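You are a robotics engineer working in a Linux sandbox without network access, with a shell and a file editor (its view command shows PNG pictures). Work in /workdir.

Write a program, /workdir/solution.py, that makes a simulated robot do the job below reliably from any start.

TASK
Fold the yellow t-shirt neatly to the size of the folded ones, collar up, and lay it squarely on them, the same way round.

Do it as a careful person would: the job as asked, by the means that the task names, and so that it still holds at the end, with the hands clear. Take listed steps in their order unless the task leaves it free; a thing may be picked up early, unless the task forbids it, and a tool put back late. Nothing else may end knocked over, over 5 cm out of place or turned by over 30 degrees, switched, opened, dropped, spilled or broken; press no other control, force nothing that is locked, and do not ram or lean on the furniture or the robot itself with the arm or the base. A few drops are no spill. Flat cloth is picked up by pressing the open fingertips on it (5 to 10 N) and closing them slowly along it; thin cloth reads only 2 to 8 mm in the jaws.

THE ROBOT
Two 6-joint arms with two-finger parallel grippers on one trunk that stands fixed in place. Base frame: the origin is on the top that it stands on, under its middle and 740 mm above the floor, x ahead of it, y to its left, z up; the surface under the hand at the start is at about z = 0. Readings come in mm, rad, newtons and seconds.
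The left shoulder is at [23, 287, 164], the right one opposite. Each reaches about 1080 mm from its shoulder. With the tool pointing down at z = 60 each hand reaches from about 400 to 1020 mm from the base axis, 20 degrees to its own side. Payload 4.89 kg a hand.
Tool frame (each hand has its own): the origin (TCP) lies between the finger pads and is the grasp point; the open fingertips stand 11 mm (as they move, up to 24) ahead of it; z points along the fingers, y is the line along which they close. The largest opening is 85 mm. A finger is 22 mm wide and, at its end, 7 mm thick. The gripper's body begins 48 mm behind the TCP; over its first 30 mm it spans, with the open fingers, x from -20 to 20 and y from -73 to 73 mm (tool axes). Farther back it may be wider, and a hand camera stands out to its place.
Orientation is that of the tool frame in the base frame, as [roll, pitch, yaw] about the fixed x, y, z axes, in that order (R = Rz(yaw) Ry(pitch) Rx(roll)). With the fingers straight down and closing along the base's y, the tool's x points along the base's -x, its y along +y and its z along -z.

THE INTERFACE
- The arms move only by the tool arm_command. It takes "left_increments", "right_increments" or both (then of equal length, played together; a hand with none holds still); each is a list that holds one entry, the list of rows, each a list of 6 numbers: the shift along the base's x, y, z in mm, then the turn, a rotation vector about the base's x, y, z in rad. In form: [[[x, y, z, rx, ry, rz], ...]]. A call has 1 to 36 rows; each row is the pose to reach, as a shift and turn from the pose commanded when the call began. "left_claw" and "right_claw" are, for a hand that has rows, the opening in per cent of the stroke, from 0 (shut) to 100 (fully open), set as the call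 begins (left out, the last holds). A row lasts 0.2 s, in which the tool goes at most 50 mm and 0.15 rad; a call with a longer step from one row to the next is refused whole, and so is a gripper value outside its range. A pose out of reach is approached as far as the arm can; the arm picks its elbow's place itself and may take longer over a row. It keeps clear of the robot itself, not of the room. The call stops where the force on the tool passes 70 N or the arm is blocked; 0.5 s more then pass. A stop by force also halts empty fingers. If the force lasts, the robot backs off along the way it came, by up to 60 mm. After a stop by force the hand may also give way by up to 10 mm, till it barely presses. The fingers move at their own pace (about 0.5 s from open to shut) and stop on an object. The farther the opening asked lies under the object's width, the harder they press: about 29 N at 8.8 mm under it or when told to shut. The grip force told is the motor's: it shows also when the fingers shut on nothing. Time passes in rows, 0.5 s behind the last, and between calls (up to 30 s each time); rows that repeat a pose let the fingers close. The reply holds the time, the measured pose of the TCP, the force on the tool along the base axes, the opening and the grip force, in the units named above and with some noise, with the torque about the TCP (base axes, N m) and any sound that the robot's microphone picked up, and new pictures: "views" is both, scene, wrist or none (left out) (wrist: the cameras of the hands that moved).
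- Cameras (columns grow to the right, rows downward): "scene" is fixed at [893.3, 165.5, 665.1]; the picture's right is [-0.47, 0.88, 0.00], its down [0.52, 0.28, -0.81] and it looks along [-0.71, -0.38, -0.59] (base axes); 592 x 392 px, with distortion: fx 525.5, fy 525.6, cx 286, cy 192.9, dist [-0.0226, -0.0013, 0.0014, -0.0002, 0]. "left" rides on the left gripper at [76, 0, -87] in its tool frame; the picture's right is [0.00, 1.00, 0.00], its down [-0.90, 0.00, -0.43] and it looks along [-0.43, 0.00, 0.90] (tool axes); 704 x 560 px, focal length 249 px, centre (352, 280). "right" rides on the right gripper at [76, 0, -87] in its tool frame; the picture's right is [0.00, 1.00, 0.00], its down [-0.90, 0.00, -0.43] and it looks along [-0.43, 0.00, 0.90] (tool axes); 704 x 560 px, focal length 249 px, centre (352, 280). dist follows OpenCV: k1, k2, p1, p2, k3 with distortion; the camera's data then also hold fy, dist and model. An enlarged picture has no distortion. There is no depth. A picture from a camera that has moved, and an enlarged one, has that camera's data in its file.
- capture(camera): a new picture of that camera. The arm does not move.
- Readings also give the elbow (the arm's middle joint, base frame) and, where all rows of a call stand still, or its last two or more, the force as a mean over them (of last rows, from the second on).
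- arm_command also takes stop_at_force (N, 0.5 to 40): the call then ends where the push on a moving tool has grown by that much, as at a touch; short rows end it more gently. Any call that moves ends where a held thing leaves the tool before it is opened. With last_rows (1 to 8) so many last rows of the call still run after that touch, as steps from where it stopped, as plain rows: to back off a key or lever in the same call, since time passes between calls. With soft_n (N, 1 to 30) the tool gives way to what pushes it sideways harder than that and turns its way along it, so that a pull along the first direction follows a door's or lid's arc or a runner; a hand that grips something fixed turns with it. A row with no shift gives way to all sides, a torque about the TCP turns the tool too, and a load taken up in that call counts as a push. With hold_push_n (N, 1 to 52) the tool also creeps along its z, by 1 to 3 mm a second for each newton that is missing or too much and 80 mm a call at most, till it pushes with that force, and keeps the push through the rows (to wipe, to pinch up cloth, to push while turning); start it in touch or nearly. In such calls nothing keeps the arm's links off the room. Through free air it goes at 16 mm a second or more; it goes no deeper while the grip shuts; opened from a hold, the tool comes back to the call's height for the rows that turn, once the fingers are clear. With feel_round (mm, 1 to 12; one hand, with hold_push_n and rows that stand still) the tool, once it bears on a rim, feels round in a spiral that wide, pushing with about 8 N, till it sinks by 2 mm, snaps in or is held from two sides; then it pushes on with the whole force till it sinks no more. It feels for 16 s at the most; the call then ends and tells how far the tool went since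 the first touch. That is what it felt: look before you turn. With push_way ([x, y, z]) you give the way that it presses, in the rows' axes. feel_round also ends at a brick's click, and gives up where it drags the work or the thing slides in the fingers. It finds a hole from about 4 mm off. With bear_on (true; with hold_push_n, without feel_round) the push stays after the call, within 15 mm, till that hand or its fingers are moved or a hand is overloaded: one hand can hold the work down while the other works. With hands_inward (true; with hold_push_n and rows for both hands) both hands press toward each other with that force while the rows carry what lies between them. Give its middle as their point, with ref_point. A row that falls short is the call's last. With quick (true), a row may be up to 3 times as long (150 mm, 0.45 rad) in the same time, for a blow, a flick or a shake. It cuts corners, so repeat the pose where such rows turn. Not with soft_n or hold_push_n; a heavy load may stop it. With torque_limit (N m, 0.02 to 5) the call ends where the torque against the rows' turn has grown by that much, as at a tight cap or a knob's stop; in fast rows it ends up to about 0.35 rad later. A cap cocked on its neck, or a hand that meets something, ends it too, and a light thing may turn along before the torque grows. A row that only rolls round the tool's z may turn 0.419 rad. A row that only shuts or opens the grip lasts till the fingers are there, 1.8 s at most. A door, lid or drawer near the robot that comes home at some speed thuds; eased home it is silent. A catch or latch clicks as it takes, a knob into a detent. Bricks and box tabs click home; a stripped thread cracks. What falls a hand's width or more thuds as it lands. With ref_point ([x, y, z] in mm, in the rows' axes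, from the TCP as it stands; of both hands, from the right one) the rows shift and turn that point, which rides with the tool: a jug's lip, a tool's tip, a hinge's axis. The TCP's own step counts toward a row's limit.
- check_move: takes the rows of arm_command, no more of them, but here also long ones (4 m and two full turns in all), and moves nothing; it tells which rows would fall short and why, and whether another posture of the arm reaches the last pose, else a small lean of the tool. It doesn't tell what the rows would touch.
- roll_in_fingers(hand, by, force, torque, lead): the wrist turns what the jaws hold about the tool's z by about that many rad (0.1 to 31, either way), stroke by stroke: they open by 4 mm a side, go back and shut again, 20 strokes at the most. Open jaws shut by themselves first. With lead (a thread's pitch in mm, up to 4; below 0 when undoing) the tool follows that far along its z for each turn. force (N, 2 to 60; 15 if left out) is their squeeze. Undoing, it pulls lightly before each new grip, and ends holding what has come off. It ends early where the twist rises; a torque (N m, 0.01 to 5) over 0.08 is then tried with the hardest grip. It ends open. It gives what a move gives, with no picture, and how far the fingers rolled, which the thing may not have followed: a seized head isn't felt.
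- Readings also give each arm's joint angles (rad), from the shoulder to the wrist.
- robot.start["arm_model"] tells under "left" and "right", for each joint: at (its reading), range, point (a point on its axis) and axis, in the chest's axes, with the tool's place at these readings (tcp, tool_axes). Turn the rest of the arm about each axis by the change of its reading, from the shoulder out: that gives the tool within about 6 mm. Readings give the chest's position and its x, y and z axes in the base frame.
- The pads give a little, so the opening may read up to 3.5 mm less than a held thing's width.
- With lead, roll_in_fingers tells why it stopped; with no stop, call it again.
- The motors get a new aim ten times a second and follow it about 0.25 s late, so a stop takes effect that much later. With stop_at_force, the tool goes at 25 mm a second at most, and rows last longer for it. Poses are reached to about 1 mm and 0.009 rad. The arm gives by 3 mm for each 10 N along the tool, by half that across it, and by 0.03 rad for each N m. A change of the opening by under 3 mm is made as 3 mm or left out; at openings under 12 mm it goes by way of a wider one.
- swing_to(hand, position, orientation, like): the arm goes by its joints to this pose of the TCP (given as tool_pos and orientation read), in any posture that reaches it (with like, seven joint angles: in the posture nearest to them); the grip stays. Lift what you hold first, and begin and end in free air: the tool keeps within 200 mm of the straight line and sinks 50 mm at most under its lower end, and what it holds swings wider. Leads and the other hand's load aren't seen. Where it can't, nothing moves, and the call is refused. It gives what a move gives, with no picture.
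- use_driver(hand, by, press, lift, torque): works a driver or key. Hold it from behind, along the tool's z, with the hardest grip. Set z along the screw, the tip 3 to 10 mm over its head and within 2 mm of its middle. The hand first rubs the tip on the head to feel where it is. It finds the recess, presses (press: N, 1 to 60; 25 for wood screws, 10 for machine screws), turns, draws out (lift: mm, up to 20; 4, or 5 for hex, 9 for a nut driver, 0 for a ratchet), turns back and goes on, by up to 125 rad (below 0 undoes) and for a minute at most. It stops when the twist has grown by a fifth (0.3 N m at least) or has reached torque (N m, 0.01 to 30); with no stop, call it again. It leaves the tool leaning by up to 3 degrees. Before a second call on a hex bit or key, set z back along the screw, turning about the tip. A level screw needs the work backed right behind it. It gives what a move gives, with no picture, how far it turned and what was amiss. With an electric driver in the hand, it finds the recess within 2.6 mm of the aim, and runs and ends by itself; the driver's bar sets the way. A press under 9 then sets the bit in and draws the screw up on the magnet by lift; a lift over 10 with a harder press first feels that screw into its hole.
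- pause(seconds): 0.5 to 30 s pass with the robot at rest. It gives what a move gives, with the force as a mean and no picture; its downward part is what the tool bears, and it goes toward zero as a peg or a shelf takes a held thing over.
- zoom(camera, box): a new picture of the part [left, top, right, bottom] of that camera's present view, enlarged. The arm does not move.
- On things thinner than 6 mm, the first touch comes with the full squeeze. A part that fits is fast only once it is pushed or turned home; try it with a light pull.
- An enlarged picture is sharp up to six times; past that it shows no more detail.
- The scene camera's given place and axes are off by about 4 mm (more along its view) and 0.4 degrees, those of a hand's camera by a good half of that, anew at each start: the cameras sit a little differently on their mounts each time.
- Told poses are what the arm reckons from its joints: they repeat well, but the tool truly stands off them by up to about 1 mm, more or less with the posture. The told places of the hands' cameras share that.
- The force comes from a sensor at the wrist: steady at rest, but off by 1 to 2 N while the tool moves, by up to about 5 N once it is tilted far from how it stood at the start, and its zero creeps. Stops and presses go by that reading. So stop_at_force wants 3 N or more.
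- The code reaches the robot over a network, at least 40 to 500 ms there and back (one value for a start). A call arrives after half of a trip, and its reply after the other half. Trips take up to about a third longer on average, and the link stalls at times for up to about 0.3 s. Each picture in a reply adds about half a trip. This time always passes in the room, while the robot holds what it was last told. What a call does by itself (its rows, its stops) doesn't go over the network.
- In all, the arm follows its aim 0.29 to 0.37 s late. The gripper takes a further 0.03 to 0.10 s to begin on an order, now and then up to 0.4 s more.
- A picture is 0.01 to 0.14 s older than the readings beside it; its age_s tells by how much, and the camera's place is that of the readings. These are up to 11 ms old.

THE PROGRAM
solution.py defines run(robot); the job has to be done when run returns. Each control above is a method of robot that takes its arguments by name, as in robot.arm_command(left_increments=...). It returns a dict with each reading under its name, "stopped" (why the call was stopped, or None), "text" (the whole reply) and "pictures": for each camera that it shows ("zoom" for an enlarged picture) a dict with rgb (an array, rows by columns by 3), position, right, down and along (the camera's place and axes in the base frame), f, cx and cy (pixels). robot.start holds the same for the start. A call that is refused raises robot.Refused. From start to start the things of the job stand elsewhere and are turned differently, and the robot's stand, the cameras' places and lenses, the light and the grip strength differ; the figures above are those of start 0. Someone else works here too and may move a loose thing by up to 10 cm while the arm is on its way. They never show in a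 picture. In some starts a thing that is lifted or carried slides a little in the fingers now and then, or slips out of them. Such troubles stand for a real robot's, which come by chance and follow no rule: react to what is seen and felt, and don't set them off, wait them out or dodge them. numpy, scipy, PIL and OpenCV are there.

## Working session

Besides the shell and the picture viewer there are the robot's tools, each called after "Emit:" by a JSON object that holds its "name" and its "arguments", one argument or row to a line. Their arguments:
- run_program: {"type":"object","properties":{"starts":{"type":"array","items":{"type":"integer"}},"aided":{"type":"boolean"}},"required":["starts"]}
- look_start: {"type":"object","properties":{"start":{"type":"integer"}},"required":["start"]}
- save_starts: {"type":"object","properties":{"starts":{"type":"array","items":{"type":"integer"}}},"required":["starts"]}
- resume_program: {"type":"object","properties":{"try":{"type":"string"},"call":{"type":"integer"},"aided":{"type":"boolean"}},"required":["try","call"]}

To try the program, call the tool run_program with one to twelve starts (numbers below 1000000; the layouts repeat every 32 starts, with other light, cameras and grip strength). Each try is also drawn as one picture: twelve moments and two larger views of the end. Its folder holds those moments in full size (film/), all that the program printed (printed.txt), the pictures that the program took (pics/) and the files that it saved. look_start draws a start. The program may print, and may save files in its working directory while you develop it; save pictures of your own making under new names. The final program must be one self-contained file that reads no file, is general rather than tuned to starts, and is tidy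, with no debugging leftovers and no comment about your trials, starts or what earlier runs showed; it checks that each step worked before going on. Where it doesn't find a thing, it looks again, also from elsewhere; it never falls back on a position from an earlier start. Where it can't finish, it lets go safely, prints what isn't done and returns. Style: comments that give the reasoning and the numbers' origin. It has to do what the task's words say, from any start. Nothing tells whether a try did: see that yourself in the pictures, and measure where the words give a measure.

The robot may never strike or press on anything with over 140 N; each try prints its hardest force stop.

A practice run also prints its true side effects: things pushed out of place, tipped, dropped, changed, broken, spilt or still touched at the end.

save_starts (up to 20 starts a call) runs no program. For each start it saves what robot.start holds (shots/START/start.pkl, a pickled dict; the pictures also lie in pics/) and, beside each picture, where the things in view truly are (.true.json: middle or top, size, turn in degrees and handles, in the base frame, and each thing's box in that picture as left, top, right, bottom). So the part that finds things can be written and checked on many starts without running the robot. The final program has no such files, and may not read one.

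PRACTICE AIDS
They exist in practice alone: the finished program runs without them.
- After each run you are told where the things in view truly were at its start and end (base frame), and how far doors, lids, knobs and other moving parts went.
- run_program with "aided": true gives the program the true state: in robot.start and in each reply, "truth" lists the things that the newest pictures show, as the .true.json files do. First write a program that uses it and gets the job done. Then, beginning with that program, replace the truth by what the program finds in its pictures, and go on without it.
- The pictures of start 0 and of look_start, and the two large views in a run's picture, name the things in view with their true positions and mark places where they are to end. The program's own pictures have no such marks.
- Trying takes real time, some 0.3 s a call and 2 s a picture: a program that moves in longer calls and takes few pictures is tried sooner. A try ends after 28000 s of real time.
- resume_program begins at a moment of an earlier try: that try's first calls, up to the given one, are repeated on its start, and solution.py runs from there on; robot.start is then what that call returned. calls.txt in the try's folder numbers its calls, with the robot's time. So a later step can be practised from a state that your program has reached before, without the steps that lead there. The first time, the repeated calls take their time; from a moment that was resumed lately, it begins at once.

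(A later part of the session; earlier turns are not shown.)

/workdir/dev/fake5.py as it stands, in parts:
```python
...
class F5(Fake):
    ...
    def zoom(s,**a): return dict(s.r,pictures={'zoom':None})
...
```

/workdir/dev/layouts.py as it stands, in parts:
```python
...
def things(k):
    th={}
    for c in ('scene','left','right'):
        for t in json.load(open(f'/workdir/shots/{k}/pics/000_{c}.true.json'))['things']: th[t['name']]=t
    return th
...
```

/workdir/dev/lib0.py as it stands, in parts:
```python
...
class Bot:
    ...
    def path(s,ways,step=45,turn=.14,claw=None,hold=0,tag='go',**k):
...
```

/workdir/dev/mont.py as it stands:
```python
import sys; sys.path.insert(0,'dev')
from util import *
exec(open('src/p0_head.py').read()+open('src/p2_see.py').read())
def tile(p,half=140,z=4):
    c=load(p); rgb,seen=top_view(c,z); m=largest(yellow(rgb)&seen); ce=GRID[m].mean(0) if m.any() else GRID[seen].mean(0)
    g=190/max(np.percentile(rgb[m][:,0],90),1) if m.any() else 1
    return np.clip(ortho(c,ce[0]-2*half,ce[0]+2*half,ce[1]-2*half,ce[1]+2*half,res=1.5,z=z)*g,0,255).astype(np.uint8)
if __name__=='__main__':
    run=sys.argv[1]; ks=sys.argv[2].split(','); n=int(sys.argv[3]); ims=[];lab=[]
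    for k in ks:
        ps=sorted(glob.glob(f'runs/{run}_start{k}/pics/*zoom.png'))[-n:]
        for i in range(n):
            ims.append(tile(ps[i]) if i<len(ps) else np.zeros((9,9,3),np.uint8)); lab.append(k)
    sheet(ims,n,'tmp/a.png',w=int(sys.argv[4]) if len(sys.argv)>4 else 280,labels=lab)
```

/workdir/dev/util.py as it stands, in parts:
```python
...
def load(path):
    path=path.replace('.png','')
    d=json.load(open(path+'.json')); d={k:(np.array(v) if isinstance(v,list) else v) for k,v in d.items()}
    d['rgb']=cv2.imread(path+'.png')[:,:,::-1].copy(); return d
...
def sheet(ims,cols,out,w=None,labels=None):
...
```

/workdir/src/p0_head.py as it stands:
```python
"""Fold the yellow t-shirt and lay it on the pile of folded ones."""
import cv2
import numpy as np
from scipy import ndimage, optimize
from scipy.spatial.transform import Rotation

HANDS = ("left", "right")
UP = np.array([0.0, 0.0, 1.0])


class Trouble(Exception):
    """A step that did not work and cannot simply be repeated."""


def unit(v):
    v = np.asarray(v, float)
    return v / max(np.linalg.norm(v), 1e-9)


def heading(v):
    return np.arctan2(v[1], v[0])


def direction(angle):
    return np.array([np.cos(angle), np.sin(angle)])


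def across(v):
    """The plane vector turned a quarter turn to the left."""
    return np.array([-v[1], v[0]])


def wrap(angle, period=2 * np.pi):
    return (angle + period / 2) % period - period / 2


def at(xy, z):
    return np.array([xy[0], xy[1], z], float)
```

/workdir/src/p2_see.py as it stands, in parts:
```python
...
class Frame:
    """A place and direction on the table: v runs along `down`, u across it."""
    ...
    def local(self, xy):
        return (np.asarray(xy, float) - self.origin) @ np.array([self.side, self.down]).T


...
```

```bash
cd /workdir; cat > dev/t_room.py <<'E'
import sys; sys.path.insert(0,'dev')
from util import *
ims=[];lab=[]
for k in map(int,sys.argv[1:]):
    for c in ('left','right'):
        p=load(f'shots/{k}/pics/000_{c}'); ims.append(p['rgb']); lab.append(f'{k}{c[0]}')
sheet(ims,6,'tmp/a.png',w=280,labels=lab)
E
python3 dev/t_room.py 0 1 3 6 9 12 14 16 20 23 26 30; cat shots/0/pics/000_left.json | head -c 600
```

```text
{"position": [464.8, 147.0, 382.6], "right": [-0.0, 1.0, 0.0008], "down": [0.9024, -0.0003, 0.4309], "along": [0.4309, 0.0008, -0.9024], "f": 249.0, "cx": 352.0, "cy": 280.0, "age_s": 0.117}
```

View /workdir/tmp/a.png

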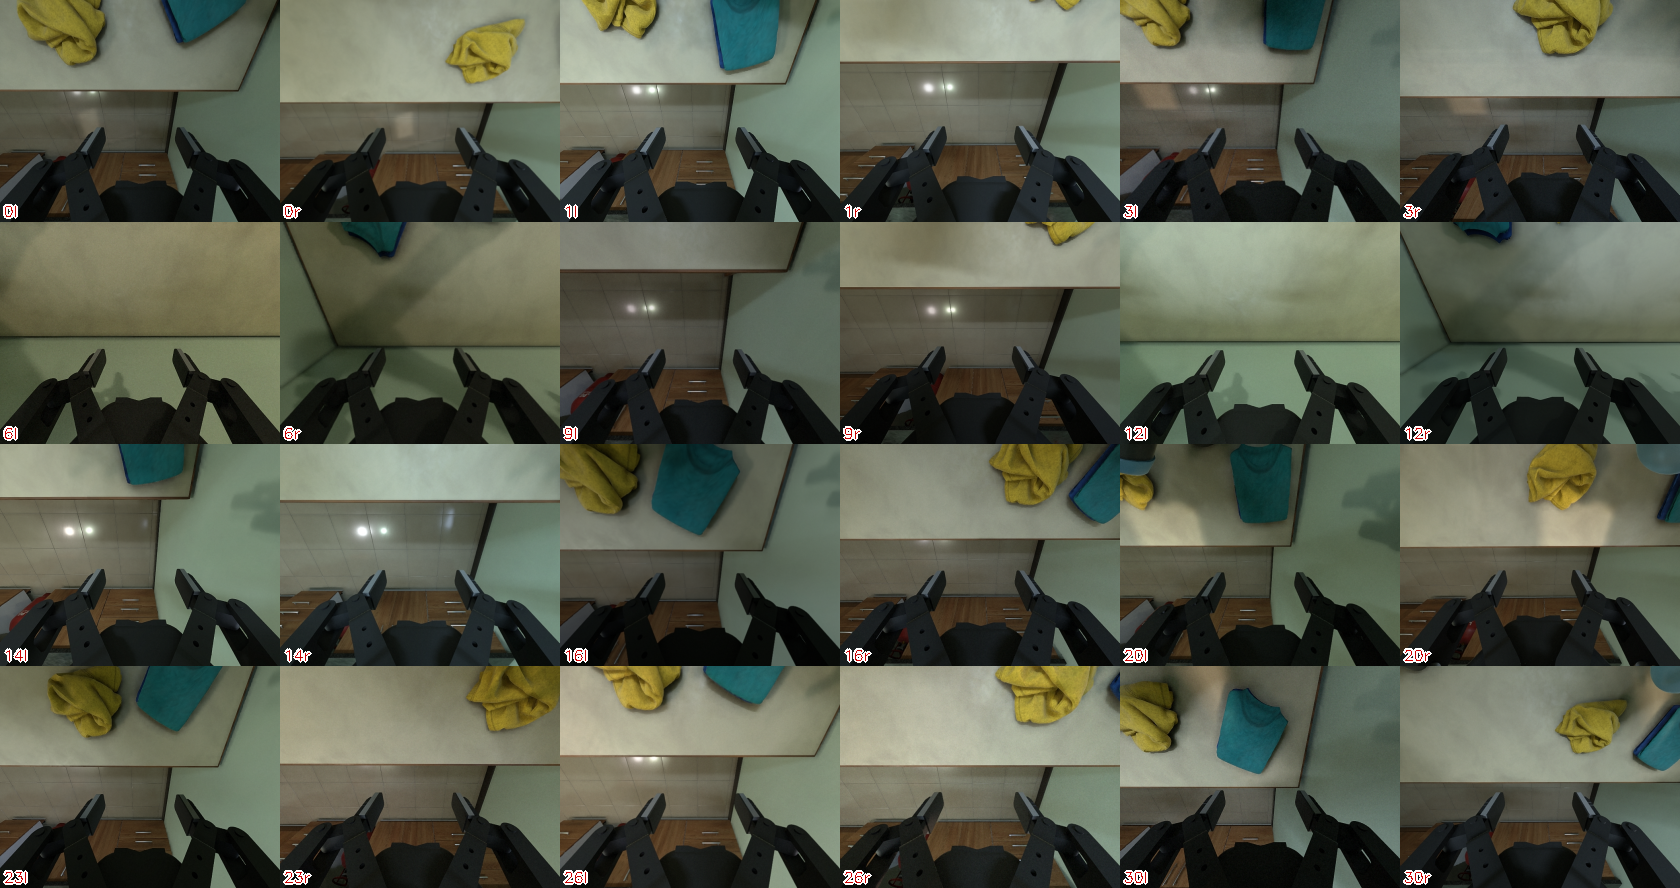

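```bash
cd /workdir; grep -v TRUTH runs/013_start44/log.txt | cut -c1-190 | head -64; grep -h TRUTH runs/013_start44/log.txt | cut -c1-420 | sed -n '2p;4p;5p;6p;7p'
```

```text
variant 44 (170, 1, 'tip', 0, 'Yv', 'one')
plan {'left': np.float64(-1.57), 'right': np.float64(-1.57)} gap 9 strain 0.7
  #1 arm_com 16r {'left_claw': 35.3, 'right_claw': 35.3} real 9/9 t 4.3 | l [117, 82, 60] F[-1.1, -0.8, -0.6] o30.0 | r [309, -21, 58] F[3.1, 0.5, 0.2] o30.0 
  #2 arm_com 7r {} real 28/38 t 6.4 | l [117, 82, 27] F[-2.5, -0.3, 17.7] o30.8 | r [310, -20, 25] F[2.3, -0.8, 14.9] o30.4 
  #3 arm_com 1r {'hold_push_n': 7, 'left_claw': 0.0, 'right_claw': 0.0} real 43/81 t 8.3 | l [119, 81, 28] F[-0.4, -0.3, 10.8] o3.5 | r [311, -21, 25] F[3.4, -0.2, 6.7] o2.3 
  #4 arm_com 19r {} real 89/170 t 12.8 | l [635, 332, 396] F[-0.2, 0.3, -0.3] o3.1 | r [634, -31, 396] F[-0.5, 0.2, 0.2] o2.3 
  #5 arm_com 9r {'stop_at_force': 3, 'views': 'scene'} real 42/212 t 15.1 | l [635, 364, 396] F[0.2, -1.9, -0.5] o3.1 | r [634, -63, 397] F[0.1, 2.2, 0.5] o2.3 stopped in row 8 (right hand):
span 427.276240477414
  #6 arm_com 19r {} real 70/283 t 19.7 | l [266, 356, 34] F[-0.4, -2.3, 0.4] o3.1 | r [260, -60, 34] F[0.5, 1.5, 0.2] o2.3 
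  #7 arm_com 1r {'left_claw': 30.6, 'right_claw': 30.6} real 15/297 t 20.8 | l [266, 356, 34] F[-0.5, -0.8, 0.1] o26.5 | r [260, -60, 34] F[0.2, 0.5, 0.7] o26.5 
  #8 arm_com 20r {'left_claw': 58.8, 'right_claw': 58.8} real 16/313 t 25.5 | l [484, 150, 523] F[-0.6, 0.0, -1.0] o50.3 | r [480, -280, 354] F[-0.2, 0.0, 0.9] o50.3 
  #9 zoom 0r {'camera': 'left', 'box': [162, 10, 542, 312]} real 1/315 t None 
fit [485.73237156  17.30463702] 2.3133649212299234 581.1785383112405
plan {'left': np.float64(0.55), 'right': np.float64(-0.58)} gap 18 strain 0.28
  #10 arm_com 17r {'left_claw': 35.3, 'right_claw': 35.3} real 8/323 t 30.1 | l [554, 185, 40] F[-0.1, 0.3, 0.4] o30.4 | r [315, -35, 40] F[0.1, 0.5, 0.8] o30.4 
  #11 arm_com 3r {} real 13/336 t 31.4 | l [553, 186, 27] F[-0.2, -0.1, 0.3] o30.4 | r [313, -36, 27] F[0.1, 0.3, 0.8] o30.4 
  #12 arm_com 1r {'hold_push_n': 7, 'left_claw': 0.0, 'right_claw': 0.0} real 107/443 t 37.1 | l [554, 185, 26] F[-0.2, -0.4, 5.3] o3.1 | r [314, -35, 26] F[-1.4, -0.6, 8.6] o3.9 
  #13 arm_com 14r {} real 84/528 t 40.9 | l [169, 270, 380] F[-0.4, 0.4, 0.2] o2.7 | r [175, -7, 380] F[1.1, 0.1, -0.5] o3.5 
  #14 arm_com 10r {'stop_at_force': 3, 'views': 'scene'} real 57/585 t 43.3 | l [172, 305, 381] F[-0.6, -1.9, 0.0] o2.3 | r [175, -40, 380] F[1.6, 2.4, -0.3] o3.9 stopped in row 9 (right han
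span 354.0127241943099
  #15 arm_com 14r {} real 54/639 t 46.8 | l [549, 303, 33] F[0.0, -1.0, 0.0] o2.3 | r [549, -43, 34] F[-0.6, 1.1, 0.4] o3.5 
  #16 arm_com 1r {'left_claw': 30.6, 'right_claw': 30.6} real 11/650 t 47.9 | l [549, 303, 33] F[-0.4, 0.1, -0.1] o26.5 | r [549, -43, 34] F[-0.3, -0.2, 0.9] o25.7 
  #17 arm_com 14r {'left_claw': 58.8, 'right_claw': 58.8} real 9/659 t 51.6 | l [484, 151, 525] F[-0.6, -0.2, -0.3] o50.3 | r [480, -280, 353] F[-0.5, 0.1, 0.5] o49.5 
  #18 zoom 0r {'camera': 'left', 'box': [162, 10, 542, 312]} real 2/661 t None 
fit [632.60225909 128.60104646] 3.1456117361037275 439.5214850155692
side 1 [124.96576342 413.66587251] [225.11437797 124.57631605]
plan {'left': np.float64(0.0), 'right': np.float64(0.0)} gap 24 strain 0.0
  #19 arm_com 14r {'left_claw': 30.6, 'right_claw': 30.6} real 6/667 t 56.1 | l [219, 2, 42] F[0.1, 0.6, 0.8] o26.5 | r [509, -97, 42] F[0.1, -0.1, 1.0] o25.7 
  #20 arm_com 3r {} real 9/677 t 57.5 | l [220, 2, 27] F[0.0, 0.4, 0.6] o26.5 | r [509, -97, 27] F[-0.1, -0.2, 1.5] o25.7 
  #21 arm_com 1r {'hold_push_n': 7, 'left_claw': 0.0, 'right_claw': 0.0} real 19/696 t 59.2 | l [220, 2, 26] F[-1.2, 1.0, 5.9] o2.3 | r [509, -97, 27] F[-0.1, -1.4, 8.0] o2.3 
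  #22 arm_com 14r {} real 46/742 t 62.6 | l [219, 62, 37] F[-0.3, 0.0, 0.6] o2.3 | r [507, 163, 36] F[-0.8, -0.1, 1.3] o2.3 
  #23 arm_com 1r {'left_claw': 30.6, 'right_claw': 30.6} real 15/757 t 63.7 | l [219, 62, 36] F[-0.1, 0.4, 0.5] o26.5 | r [507, 163, 36] F[-0.8, -0.1, 1.1] o26.5 
  #24 arm_com 3r {} real 15/773 t 65.0 | l [218, 92, 42] F[0.1, 0.4, 0.3] o26.5 | r [507, 193, 43] F[-0.6, -0.4, 0.0] o26.5 
  #25 arm_com 16r {'left_claw': 58.8, 'right_claw': 58.8} real 12/784 t 68.9 | l [485, 150, 524] F[-0.2, 0.0, -0.5] o50.3 | r [480, -280, 354] F[-0.2, -0.8, 0.4] o50.3 
  #26 zoom 0r {'camera': 'left', 'box': [162, 10, 542, 312]} real 2/786 t None 
side -1 [-137.12838442  427.63357806] [-222.90182452  127.63908311]
plan {'left': np.float64(0.0), 'right': np.float64(0.0)} gap 13 strain 0.49
  #27 arm_com 18r {'left_claw': 30.6, 'right_claw': 30.6} real 9/797 t 74.1 | l [215, 264, 39] F[-0.6, -0.3, 0.0] o26.5 | r [506, 351, 42] F[0.4, 0.8, 0.9] o26.5 
  #28 arm_com 3r {} real 15/812 t 75.4 | l [215, 264, 28] F[-4.0, 0.4, 15.5] o26.5 | r [506, 352, 27] F[-0.2, -1.0, 2.0] o26.5 
  #29 arm_com 1r {'hold_push_n': 7, 'left_claw': 0.0, 'right_claw': 0.0} real 19/831 t 76.9 | l [216, 264, 28] F[-0.8, -1.1, 7.3] o3.1 | r [506, 352, 27] F[-0.5, 0.0, 5.8] o0.8 
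  #30 arm_com 14r {} real 44/875 t 80.4 | l [204, 180, 37] F[-0.1, 0.5, 1.7] o3.1 | r [505, 94, 36] F[-0.7, 0.5, 1.3] o0.8 
  #31 arm_com 1r {'left_claw': 30.6, 'right_claw': 30.6} real 14/889 t 81.4 | l [204, 180, 37] F[0.0, 0.2, 0.7] o26.1 | r [505, 94, 36] F[-0.5, 0.2, 1.0] o26.1 
  #32 arm_com 3r {} real 11/900 t 82.7 | l [204, 149, 42] F[-0.3, 0.5, 0.3] o26.5 | r [505, 65, 42] F[-0.4, -0.1, 0.6] o26.1 
  #33 arm_com 14r {'left_claw': 58.8, 'right_claw': 58.8} real 15/915 t 86.2 | l [485, 150, 524] F[-0.7, -0.1, 0.6] o50.3 | r [480, -280, 353] F[-0.5, 0.0, 0.9] o49.9 
  #34 zoom 0r {'camera': 'left', 'box': [162, 10, 542, 312]} real 1/917 t None 
hem at 445.2784627155332
plan {'left': np.float64(-1.57), 'right': np.float64(1.57)} gap 19 strain 0.3
  #35 arm_com 17r {'left_claw': 37.6, 'right_claw': 37.6} real 8/925 t 91.2 | l [586, 205, 58] F[0.6, 0.7, 0.5] o32.0 | r [588, 53, 59] F[-0.5, -0.1, 0.5] o32.0 
  #36 arm_com 6r {'stop_at_force': 5} real 18/943 t 93.1 | l [586, 204, 28] F[-0.2, 0.7, 2.0] o32.4 | r [588, 52, 28] F[-0.3, -0.3, 2.6] o32.0 
  #37 arm_com 3r {'hold_push_n': 8} real 18/961 t 94.4 | l [587, 204, 26] F[-1.3, 0.7, 6.8] o32.4 | r [589, 52, 27] F[-0.7, -1.1, 7.2] o32.4 
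  #38 arm_com 1r {'hold_push_n': 7, 'left_claw': 0.0, 'right_claw': 0.0} real 92/1053 t 100.0 | l [587, 204, 27] F[0.6, -0.7, 7.3] o5.1 | r [588, 53, 28] F[-0.3, 0.8, 6.9] o3.1 
  #39 arm_com 18r {} real 94/1147 t 104.3 | l [223, 196, 42] F[0.6, 0.8, 1.6] o3.1 | r [222, 44, 41] F[-0.9, 0.5, 1.8] o3.1 
  #40 arm_com 1r {'left_claw': 30.6, 'right_claw': 30.6} real 21/1168 t 105.4 | l [223, 196, 42] F[0.5, 1.4, 0.8] o26.1 | r [223, 44, 41] F[-1.1, -0.2, 1.5] o26.1 
  #41 arm_com 3r {} real 20/1189 t 106.7 | l [193, 197, 49] F[0.7, 1.8, 1.1] o26.1 | r [195, 45, 48] F[-1.1, 0.1, 0.6] o26.1 
  #42 arm_com 19r {'left_claw': 58.8, 'right_claw': 58.8} real 17/1205 t 111.2 | l [485, 150, 523] F[-0.4, -0.5, 0.3] o49.9 | r [484, -280, 354] F[0.5, 0.7, 0.4] o49.9 
  #43 zoom 0r {'camera': 'left', 'box': [162, 10, 542, 312]} real 2/1207 t None 
package [-98.58599297  -2.07232714] [ 95.78219478 208.19927367]
plan {'right': np.float64(1.4)} gap 18 strain 0.94
  #44 arm_com 17r {'right_claw': 65.9} real 6/1214 t 115.6 | r [378, 116, 79] F[0.0, -0.4, 0.8] o56.2 
  #45 arm_com 9r {'stop_at_force': 5} real 22/1236 t 118.4 | r [378, 116, 28] F[-0.8, 0.3, 3.9] o56.6 
  #46 arm_com 3r {'hold_push_n': 8} real 23/1259 t 119.7 | r [378, 116, 27] F[-0.8, 0.3, 5.2] o56.6 
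  #47 arm_com 1r {'hold_push_n': 7, 'right_claw': 0.0} real 128/1387 t 125.3 | r [378, 116, 31] F[-0.2, -0.2, 6.8] o7.0 
  #48 arm_com 36r {'views': 'scene'} real 159/1546 t 133.2 | r [362, -241, 310] F[1.8, 0.0, -1.5] o5.9 
  #49 arm_com 1r {'views': 'scene'} real 16/1562 t 134.1 | r [369, -257, 309] F[1.8, -0.1, -1.4] o5.9 
   TRUTH 9 {"name": "yellow t-shirt", "centre": [363.0, 177.0, 6.0], "corners": [[240.0, -53.0, 3.0], [451.0, -12.0, 3.0], [587.0, 277.0, 4.0], [255.0, 364.0, 7.0]], "top_z": 41.0, "own_corners": [[384.0, 244.0, 7.0], [351.0, 366.0, 2.0], [588.0, 266.0, 5.0], [253.0, -56.0, 3.0]], "lies_open": 0.71, "neck": [477.0, 34.0, 2.0]}
   TRUTH 18 {"name": "yellow t-shirt", "centre": [410.0, 133.0, 4.0], "corners": [[186.0, 276.0, 9.0], [201.0, -7.0, 13.0], [521.0, -101.0, 9.0], [517.0, 371.0, 4.0]], "top_z": 21.0, "own_corners": [[201.0, -7.0, 13.0], [186.0, 276.0, 9.0], [517.0, 371.0, 4.0], [521.0, -101.0, 9.0]], "lies_open": 0.93, "neck": [604.0, 141.0, 2.0]}
   TRUTH 26 {"name": "yellow t-shirt", "centre": [409.0, 157.0, 5.0], "corners": [[186.0, 276.0, 9.0], [195.0, 27.0, 3.0], [597.0, 47.0, 5.0], [517.0, 370.0, 4.0]], "top_z": 25.0, "own_corners": [[203.0, 67.0, 16.0], [186.0, 276.0, 9.0], [517.0, 370.0, 4.0], [511.0, 175.0, 17.0]], "lies_open": 0.74, "neck": [604.0, 135.0, 2.0]}
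   TRUTH 34 {"name": "yellow t-shirt", "centre": [407.0, 129.0, 8.0], "corners": [[179.0, 206.0, 9.0], [196.0, 28.0, 3.0], [596.0, 49.0, 5.0], [600.0, 205.0, 2.0]], "top_z": 42.0, "own_corners": [[202.0, 68.0, 16.0], [191.0, 181.0, 23.0], [483.0, 115.0, 30.0], [506.0, 164.0, 19.0]], "lies_open": 0.51, "neck": [604.0, 137.0, 2.0]}
   TRUTH 43 {"name": "yellow t-shirt", "centre": [306.0, 128.0, 14.0], "corners": [[190.0, 211.0, 7.0], [201.0, 26.0, 2.0], [394.0, 31.0, 15.0], [390.0, 212.0, 31.0]], "top_z": 45.0, "own_corners": [[208.0, 68.0, 11.0], [213.0, 189.0, 20.0], [337.0, 165.0, 10.0], [299.0, 167.0, 20.0]], "lies_open": 0.27, "neck": [203.0, 138.0, 20.0]}
```

```bash
cd /workdir; cat dev/e3.py | head -70; echo ------; cat dev/e4.py | tail -40; python3 dev/mont.py 009 6,38,70,102,134,166,12,44,76,108,140,172 2 200; python3 - <<'E'
import cv2,numpy as np
a=cv2.imread('/workdir/tmp/a.png'); h=a.shape[0]//3
cv2.imwrite('/workdir/tmp/a.png',np.hstack([a[i*h:(i+1)*h] for i in range(3)]))
E
```

```text
def look(b,zoom=True,at=(340,-110,520)):
    b.path({'left':[(np.r_[b.pose('left')[0][:2],260],None),([420,260,380],down())],'right':[(np.r_[b.pose('right')[0][:2],260],None),(at,down(0,.2))]},views='wrist',tag='look',claw=100)
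    if zoom: r=b.robot.zoom(camera='right',box=[352-176,20,352+176,300]); b.note(r)
    print(b.shirt())
def run(robot):
    b=Bot(robot); k=start_index(b); var=VARS[k]; print('variant',k,var)
    opening,inset,mode,direc=var
    b.path({'left':[([420,260,380],down())],'right':[([400,-110,400],down(0,.2))]},views='wrist',tag='look')
    t=b.shirt(); c=np.array(t['centre'][:2]); C=np.array(t['corners'])[:,:2]
    uv=b.r['pictures']['right']; Q=np.r_[c,20]-uv['position']; u=352+249*(Q@uv['right'])/(Q@uv['along']); v=280+249*(Q@uv['down'])/(Q@uv['along'])
    robot.zoom(camera='right',box=[int(u-88),int(v-70),int(u+88),int(v+70)])
    i,j=max(((i,j) for i in range(4) for j in range(4)),key=lambda ij:np.linalg.norm(C[ij[0]]-C[ij[1]]))
    A,B=sorted([C[i],C[j]],key=lambda p:-p[1]); d=unit(B-A); ang=np.arctan2(d[1],d[0])
    A=A+d*inset; B=B-d*inset
    yaw=closing(ang+(np.pi/2 if mode else 0),0); 
    b.pinch({'left':(A,down(yaw)),'right':(B,down(yaw))},opening=opening,top=34,views='wrist')
    yaw2=yaw-ang   # hands' line turns to +x
    b.path({'left':[(np.r_[A,200],None),([150,-110,400],down(yaw2))],'right':[(np.r_[B,200],None),([490,-110,400],down(yaw2))]},tag='lift',views='scene')
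    b.path({'right':[([640,-110,400],None)]},step=10,stop_at_force=4,tag='stretch',views='both')
    L=np.linalg.norm(b.pose('left')[0]-b.pose('right')[0]); print('span',L,b.shirt())
    xl=max(300-L/2+5,95); xr=xl+L-10
    y0,y1=(-290,20) if direc>0 else (40,-240)
    b.path({h:[([x,y0-30*direc,380],None),([x,y0-10*direc,290],None),([x,y0+direc*150,130],None),([x,y1,45],None)] for h,x in(('left',xl),('right',xr))},tag='lay',hold=1,views='scene')
    b.still(['left','right'],2,claw=60)
    look(b)
    print('end wall',time.time())
VARS={0:(45,20,0,1),15:(45,20,1,1),17:(35,15,0,-1),19:(35,15,1,-1),13:(60,25,0,1),9:(60,25,1,1),8:(45,20,0,-1),26:(45,20,1,-1),25:(45,28,0,1),29:(45,28,1,1),21:(25,14,0,-1),18:(25,14,1,-1)}
------
def close_yaw(ang,ref): return ref+wrap(ang-np.pi/2-ref,np.pi)
def e_look(H,c=(430,170)):
    up={h:Pose(at(H.pose(h).tip,max(H.pose(h).tip[2],160)),H.pose(h).yaw) for h in HANDS}
    H.move({'left':[up['left'],Pose([c[0]+20,c[1],470],0,[0,.2])],'right':[up['right'],Pose([480,-280,330],0)]},opening=50,views='wrist')
    H.robot.zoom(camera='left',box=[352-176,30,352+176,310])
def e_pinch(H,pts,yaws,opening,mode):
    H.move({h:[Pose(at(pts[h],90),yaws[h]),Pose(at(pts[h],2 if mode!='fast' else 0.5),yaws[h],'level')] for h in pts},opening=opening)
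    if mode=='slow':
        H.stay(list(pts),1,opening=0,hold_push_n=7)
    elif mode=='press':
        H.stay(list(pts),2,hold_push_n=7); H.stay(list(pts),2,opening=0,hold_push_n=7)
    else:
        H.stay(list(pts),2,opening=0)
def e_op(H,A,B,inset,span,length,opening,mode,par,c):
    A,B=sorted([np.array(A[:2]),np.array(B[:2])],key=lambda p:-p[1]); d=unit(A-B); ang=heading(d)
    A=A+unit(c-A)*inset; B=B+unit(c-B)*inset
    yaw=close_yaw(ang+(0 if par else np.pi/2),0 if par else -.3)
    e_pinch(H,{'left':A,'right':B},{'left':yaw,'right':yaw},opening,mode)
    yaw+=wrap(np.pi/2-ang); yc=170; s={'left':1,'right':-1}; P={'left':A,'right':B}
    top=length+40
    H.move({h:[Pose(at(P[h],120),H.pose(h).yaw),Pose([560,yc+s[h]*(span/2-25),top],yaw)] for h in HANDS})
    H.move({h:[Pose([560,yc+s[h]*(span/2+40),top],yaw)] for h in HANDS},step=6,stop_at_force=3,views='scene')
    L=np.linalg.norm(H.pose('left').tip-H.pose('right').tip); log('span',L); L-=8
    x0=620
    H.move({h:[Pose([x0,yc+s[h]*L/2,top-20],yaw),Pose([x0-25,yc+s[h]*L/2,length-70],yaw),Pose([x0-length+10,yc+s[h]*L/2,18],yaw)] for h in HANDS})
    H.stay(HANDS,1,opening=50)
    e_look(H)
def run(robot):
    k=variant(robot); robot=Spy(robot); H=Hands(robot); H.planner.walls=np.array([[-2000,-520],[725,2000.]])
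    opening,mode,par,second=VARS[k]; log('variant',k,VARS[k])
    t=robot.shirt(); c=np.array(t['centre'][:2]); C=np.array(t['corners'])[:,:2]
    i,j=max(((i,j) for i in range(4) for j in range(4)),key=lambda ij:np.linalg.norm(C[ij[0]]-C[ij[1]]))
    e_op(H,C[i],C[j],15,420,370,opening,mode,par,c)
    t=robot.shirt(); c=np.array(t['centre'][:2]); oc=t['own_corners']
    e_op(H,oc[2],oc[3],18,470,330,opening,mode,par,c)
    t=robot.shirt(); c=np.array(t['centre'][:2]); oc=t['own_corners']
    e_op(H,oc[0],oc[1],22,260,400,opening,mode,par,c)
VARS={6:(30,'slow',1,0),12:(30,'slow',0,0),38:(30,'fast',1,0),44:(30,'fast',0,0),70:(30,'press',1,0),76:(30,'press',0,0),102:(22,'slow',1,0),108:(22,'slow',0,0),134:(22,'fast',1,0),140:(22,'fast',0,0),166:(40,'fast',1,0),172:(40,'fast',0,0)}
```

View /workdir/tmp/a.png

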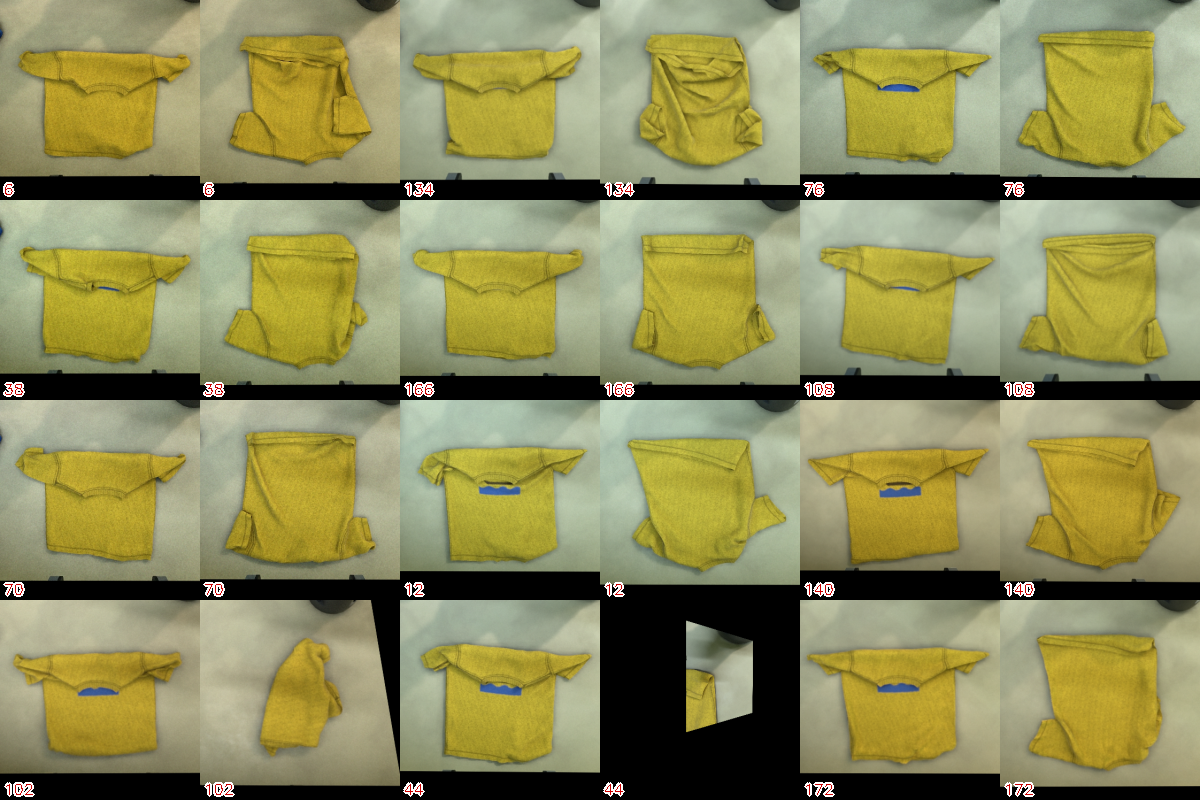

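```bash
cd /workdir; cat > dev/m1.py <<'E'
import sys; sys.path.insert(0,'dev')
from mont import *
ims=[];lab=[]
for run in ('009','010','013'):
    for k in (6,38,70,102,134,166,12,44,76,108,140,172):
        ps=sorted(glob.glob(f'runs/{run}_start{k}/pics/*zoom.png')); ims.append(tile(ps[0])); lab.append(f'{run}/{k}')
sheet(ims,6,'tmp/a.png',w=200,labels=lab)
E
python3 dev/m1.py; sed -n '/def run/,$p' runs/010_start6/solution.py | grep -v TOOLPOS | head -30 | cut -c1-260
```

```text
def run(robot):
    k=variant(robot); robot=Spy(robot); H=Hands(robot); H.planner.walls=np.array([[-2000,-520],[725,2000.]])
    u2,par2,sl,lean,lf,tr=VARS[k]; log('variant',k,VARS[k])
    t=robot.shirt(); c=np.array(t['centre'][:2]); C=np.array(t['corners'])[:,:2]
    i,j=max(((i,j) for i in range(4) for j in range(4)),key=lambda ij:np.linalg.norm(C[ij[0]]-C[ij[1]]))
    A,B=sorted([C[i],C[j]],key=lambda p:-p[1]); cl=heading(A-B)+np.pi/2
    e_lay(H,[A+15*unit(c-A),B+15*unit(c-B)],[cl,cl],Frame((210,170),0),0,400,350,20,8,0)
    S=e_look(H); F,m=fit_collar(S); log('collar',F.origin,F.angle,m)
    pts=[];cls=[]
    for s in sorted((1,-1),key=lambda s:-s*F.side[1]):
        e=[F.place((s*u,edge_v(S,F,s*u,-1))) for u in (u2-15,u2,u2+15)]; d=unit(e[2]-e[0]); n=across(d)*np.sign(across(d)@F.down)
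        pts.append(e[1]+13*n); cls.append(heading(d if par2 else n))
    vg=np.mean([F.local(p)[1] for p in pts])
    e_lay(H,pts,cls,Frame((630,130),np.pi),vg,2*u2-20,405-vg,30,8,0 if par2 else 30)
    S=e_look(H); F,m=fit_collar(S); log('collar',F.origin,F.angle,m)
    hem=[S.farthest(F.down+s*F.side) for s in (-1,1)]; F=Frame(F.origin,heading((hem[0]+hem[1])/2-F.origin)); log('hem',F.local(hem),F.angle)
    for s in (1,-1):
        h=F.local(S.farthest(F.down+s*F.side)); h=np.array([edge_u(S,F,h[1]-20,s)-s*12,h[1]-18])
        tip=F.local(S.farthest(s*F.side))+(-s*17,3)
        if sl=='cuff': tip=np.array([edge_u(S,F,tip[1]+30,s)-s*16,tip[1]+30])
        log('side',s,h,tip)
        e_fold(H,[(F.place(p),F.place((2*s*95-p[0],p[1]))) for p in (tip,h)],F.angle+np.pi/2,lean,26,8,15)
        S=e_look(H)
    vh=np.mean([edge_v(S,F,u,1) for u in (-60,0,60)]); log('hem at',vh)
    fold=228
    if lf=='Xv': P=[(u,edge_v(S,F,u,1)-11) for u in (edge_u(S,F,vh-25,-1)+18,edge_u(S,F,vh-25,1)-18)]; cl=F.angle; op=32
    if lf=='Xu': P=[(edge_u(S,F,vh-22,s)-s*12,vh-20) for s in (-1,1)]; cl=F.angle+np.pi/2; op=36
    if lf=='X1': P=[(0,edge_v(S,F,0,1)-12)]; cl=F.angle; op=28
    if lf=='Yv': P=[(u,edge_v(S,F,u,-1)+12) for u in (-76,76)]; cl=F.angle; op=32
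    if lf=='Yv': fold=222
```

View /workdir/tmp/a.png

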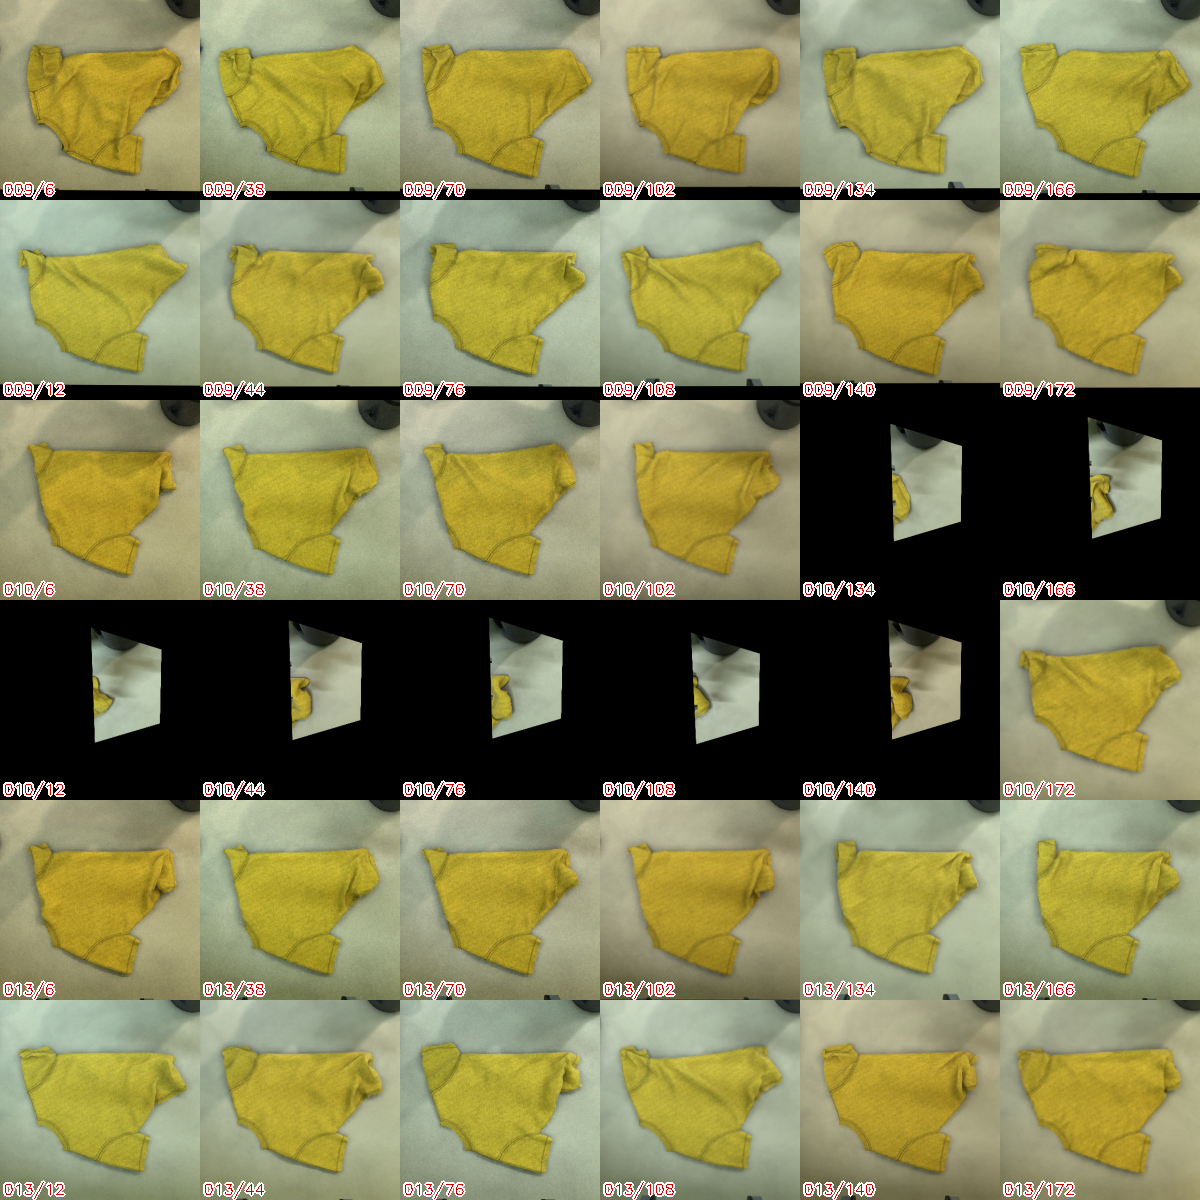

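```bash
cd /workdir; cat > dev/t_heap.py <<'E'
import sys; sys.path.insert(0,'dev')
from layouts import *
from util import *
exec(open('src/p0_head.py').read()+open('src/p2_see.py').read())
for k in range(32):
    t=things(k)['yellow t-shirt']; C=np.array(t['corners'])[:,:2]; oc=np.array(t['own_corners'])[:,:2]; c=np.array(t['centre'][:2])
    i,j=max(((i,j) for i in range(4) for j in range(4)),key=lambda ij:np.linalg.norm(C[ij[0]]-C[ij[1]]))
    A,B=sorted([C[i],C[j]],key=lambda p:np.linalg.norm(oc[2:]-p,axis=1).min())
    F=Frame(A,heading(B-A))
    print(k,'A',A,'B',B,'hd',round(np.degrees(F.angle)),'len',round(np.linalg.norm(A-B)),'centre',F.local(c).round(),'own',F.local(oc).round().astype(int).tolist(), 'neck',F.local(t['neck'][:2]).round())
E
python3 dev/t_heap.py; ls runs/006_start0/pics runs/005_start0/pics
```

```text
0 A [268.  38.] B [ 470. -102.] hd -35 len 246 centre [-27. 132.] own [[-31, 114], [-62, 172], [-82, 209], [2, 38]] neck [-126.  191.]
1 A [114.  48.] B [359.  22.] hd -6 len 246 centre [-27. 133.] own [[-30, 114], [-62, 173], [-81, 210], [2, 38]] neck [-125.  192.]
2 A [243. 221.] B [427.  57.] hd -42 len 246 centre [-27. 132.] own [[-30, 114], [-62, 173], [-82, 210], [3, 38]] neck [-125.  192.]
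3 A [199. 215.] B [367.  34.] hd -47 len 247 centre [-27. 133.] own [[-30, 114], [-62, 173], [-82, 210], [3, 38]] neck [-125.  192.]
4 A [124.  62.] B [351. -34.] hd -23 len 246 centre [-26. 133.] own [[-30, 114], [-62, 173], [-82, 210], [2, 38]] neck [-125.  192.]
5 A [133. 299.] B [370. 229.] hd -16 len 247 centre [-26. 133.] own [[-30, 114], [-61, 173], [-82, 211], [2, 38]] neck [-125.  192.]
6 A [281. -71.] B [124. 119.] hd 130 len 246 centre [-26. 133.] own [[-30, 114], [-62, 173], [-82, 210], [2, 38]] neck [-126.  192.]
7 A [243.  40.] B [477. -37.] hd -18 len 246 centre [-27. 132.] own [[-31, 114], [-62, 173], [-81, 210], [2, 37]] neck [-125.  192.]
8 A [198.  88.] B [412. -36.] hd -30 len 247 centre [-27. 133.] own [[-31, 115], [-62, 174], [-82, 211], [1, 38]] neck [-125.  193.]
9 A [196. -30.] B [ 425. -120.] hd -21 len 246 centre [-27. 132.] own [[-30, 114], [-62, 173], [-82, 210], [2, 38]] neck [-125.  192.]
10 A [225. 227.] B [409.  62.] hd -42 len 247 centre [-27. 133.] own [[-30, 114], [-63, 173], [-82, 211], [2, 38]] neck [-126.  192.]
11 A [124. 162.] B [323.  16.] hd -36 len 247 centre [-27. 133.] own [[-30, 114], [-62, 174], [-82, 211], [2, 38]] neck [-125.  192.]
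12 A [307. -23.] B [90. 93.] hd 152 len 246 centre [-27. 132.] own [[-31, 114], [-62, 173], [-82, 209], [2, 38]] neck [-125.  192.]
13 A [178.  24.] B [419. -28.] hd -12 len 247 centre [-27. 133.] own [[-31, 114], [-62, 173], [-82, 210], [2, 37]] neck [-125.  193.]
14 A [ 78. 104.] B [304.   5.] hd -24 len 247 centre [-27. 133.] own [[-31, 114], [-62, 173], [-81, 210], [2, 39]] neck [-125.  192.]
15 A [273.  22.] B [ 481. -112.] hd -33 len 247 centre [-27. 133.] own [[-31, 115], [-62, 173], [-82, 211], [2, 38]] neck [-126.  193.]
16 A [221. 385.] B [365. 185.] hd -54 len 246 centre [-26. 133.] own [[-30, 114], [-62, 173], [-81, 210], [2, 38]] neck [-125.  192.]
17 A [295. 116.] B [438. -85.] hd -55 len 247 centre [-26. 132.] own [[-30, 113], [-63, 173], [-82, 210], [2, 38]] neck [-125.  192.]
18 A [167.  69.] B [412.  40.] hd -7 len 247 centre [-27. 133.] own [[-31, 114], [-62, 173], [-82, 210], [2, 38]] neck [-125.  192.]
19 A [228.  24.] B [ 413. -139.] hd -41 len 247 centre [-27. 133.] own [[-31, 114], [-62, 173], [-81, 210], [2, 38]] neck [-125.  192.]
20 A [ 69. 183.] B [312. 145.] hd -9 len 246 centre [-27. 132.] own [[-30, 113], [-62, 173], [-82, 209], [2, 37]] neck [-126.  192.]
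21 A [210. 129.] B [383. -45.] hd -45 len 245 centre [-27. 132.] own [[-31, 113], [-62, 172], [-81, 210], [2, 37]] neck [-125.  191.]
22 A [191. 171.] B [414.  66.] hd -25 len 246 centre [-27. 132.] own [[-30, 114], [-62, 173], [-81, 210], [2, 38]] neck [-125.  192.]
23 A [196. 471.] B [389. 318.] hd -38 len 246 centre [-27. 132.] own [[-30, 113], [-62, 173], [-82, 209], [3, 37]] neck [-125.  191.]
24 A [100.  -4.] B [ 326. -101.] hd -23 len 246 centre [-27. 132.] own [[-31, 113], [-62, 172], [-82, 209], [2, 37]] neck [-126.  191.]
25 A [239. 149.] B [434.  -1.] hd -38 len 246 centre [-27. 133.] own [[-31, 114], [-62, 173], [-82, 210], [1, 38]] neck [-126.  193.]
26 A [255.  74.] B [ 410. -117.] hd -51 len 246 centre [-26. 132.] own [[-30, 113], [-62, 173], [-81, 210], [2, 37]] neck [-125.  192.]
27 A [155. 181.] B [378.  76.] hd -25 len 246 centre [-27. 132.] own [[-30, 114], [-62, 173], [-81, 210], [2, 38]] neck [-125.  192.]
28 A [141. 100.] B [355. -23.] hd -30 len 247 centre [-27. 132.] own [[-30, 114], [-62, 173], [-81, 209], [2, 38]] neck [-125.  192.]
29 A [189. 100.] B [416.   3.] hd -23 len 247 centre [-27. 133.] own [[-31, 114], [-62, 173], [-82, 210], [2, 38]] neck [-125.  193.]
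30 A [215. 301.] B [402. 140.] hd -41 len 247 centre [-27. 133.] own [[-30, 113], [-63, 173], [-82, 209], [2, 38]] neck [-126.  191.]
31 A [145. 166.] B [350.  30.] hd -34 len 246 centre [-27. 132.] own [[-30, 114], [-62, 173], [-81, 210], [1, 38]] neck [-126.  192.]
runs/005_start0/pics:
000_left.json
000_left.png
000_right.json
000_right.png
000_scene.json
000_scene.png
008_right.json
008_right.png
008_scene.json
008_scene.png
011_right.json
011_right.png
013_right.json
013_right.png
013_scene.json
013_scene.png

runs/006_start0/pics:
000_left.json
000_left.png
000_right.json
000_right.png
000_scene.json
000_scene.png
001_left.json
001_left.png
001_right.json
001_right.png
002_zoom.json
002_zoom.png
006_left.json
006_left.png
006_right.json
006_right.png
008_scene.json
008_scene.png
009_right.json
009_right.png
009_scene.json
009_scene.png
010_scene.json
010_scene.png
012_left.json
012_left.png
012_right.json
012_right.png
014_zoom.json
014_zoom.png
```

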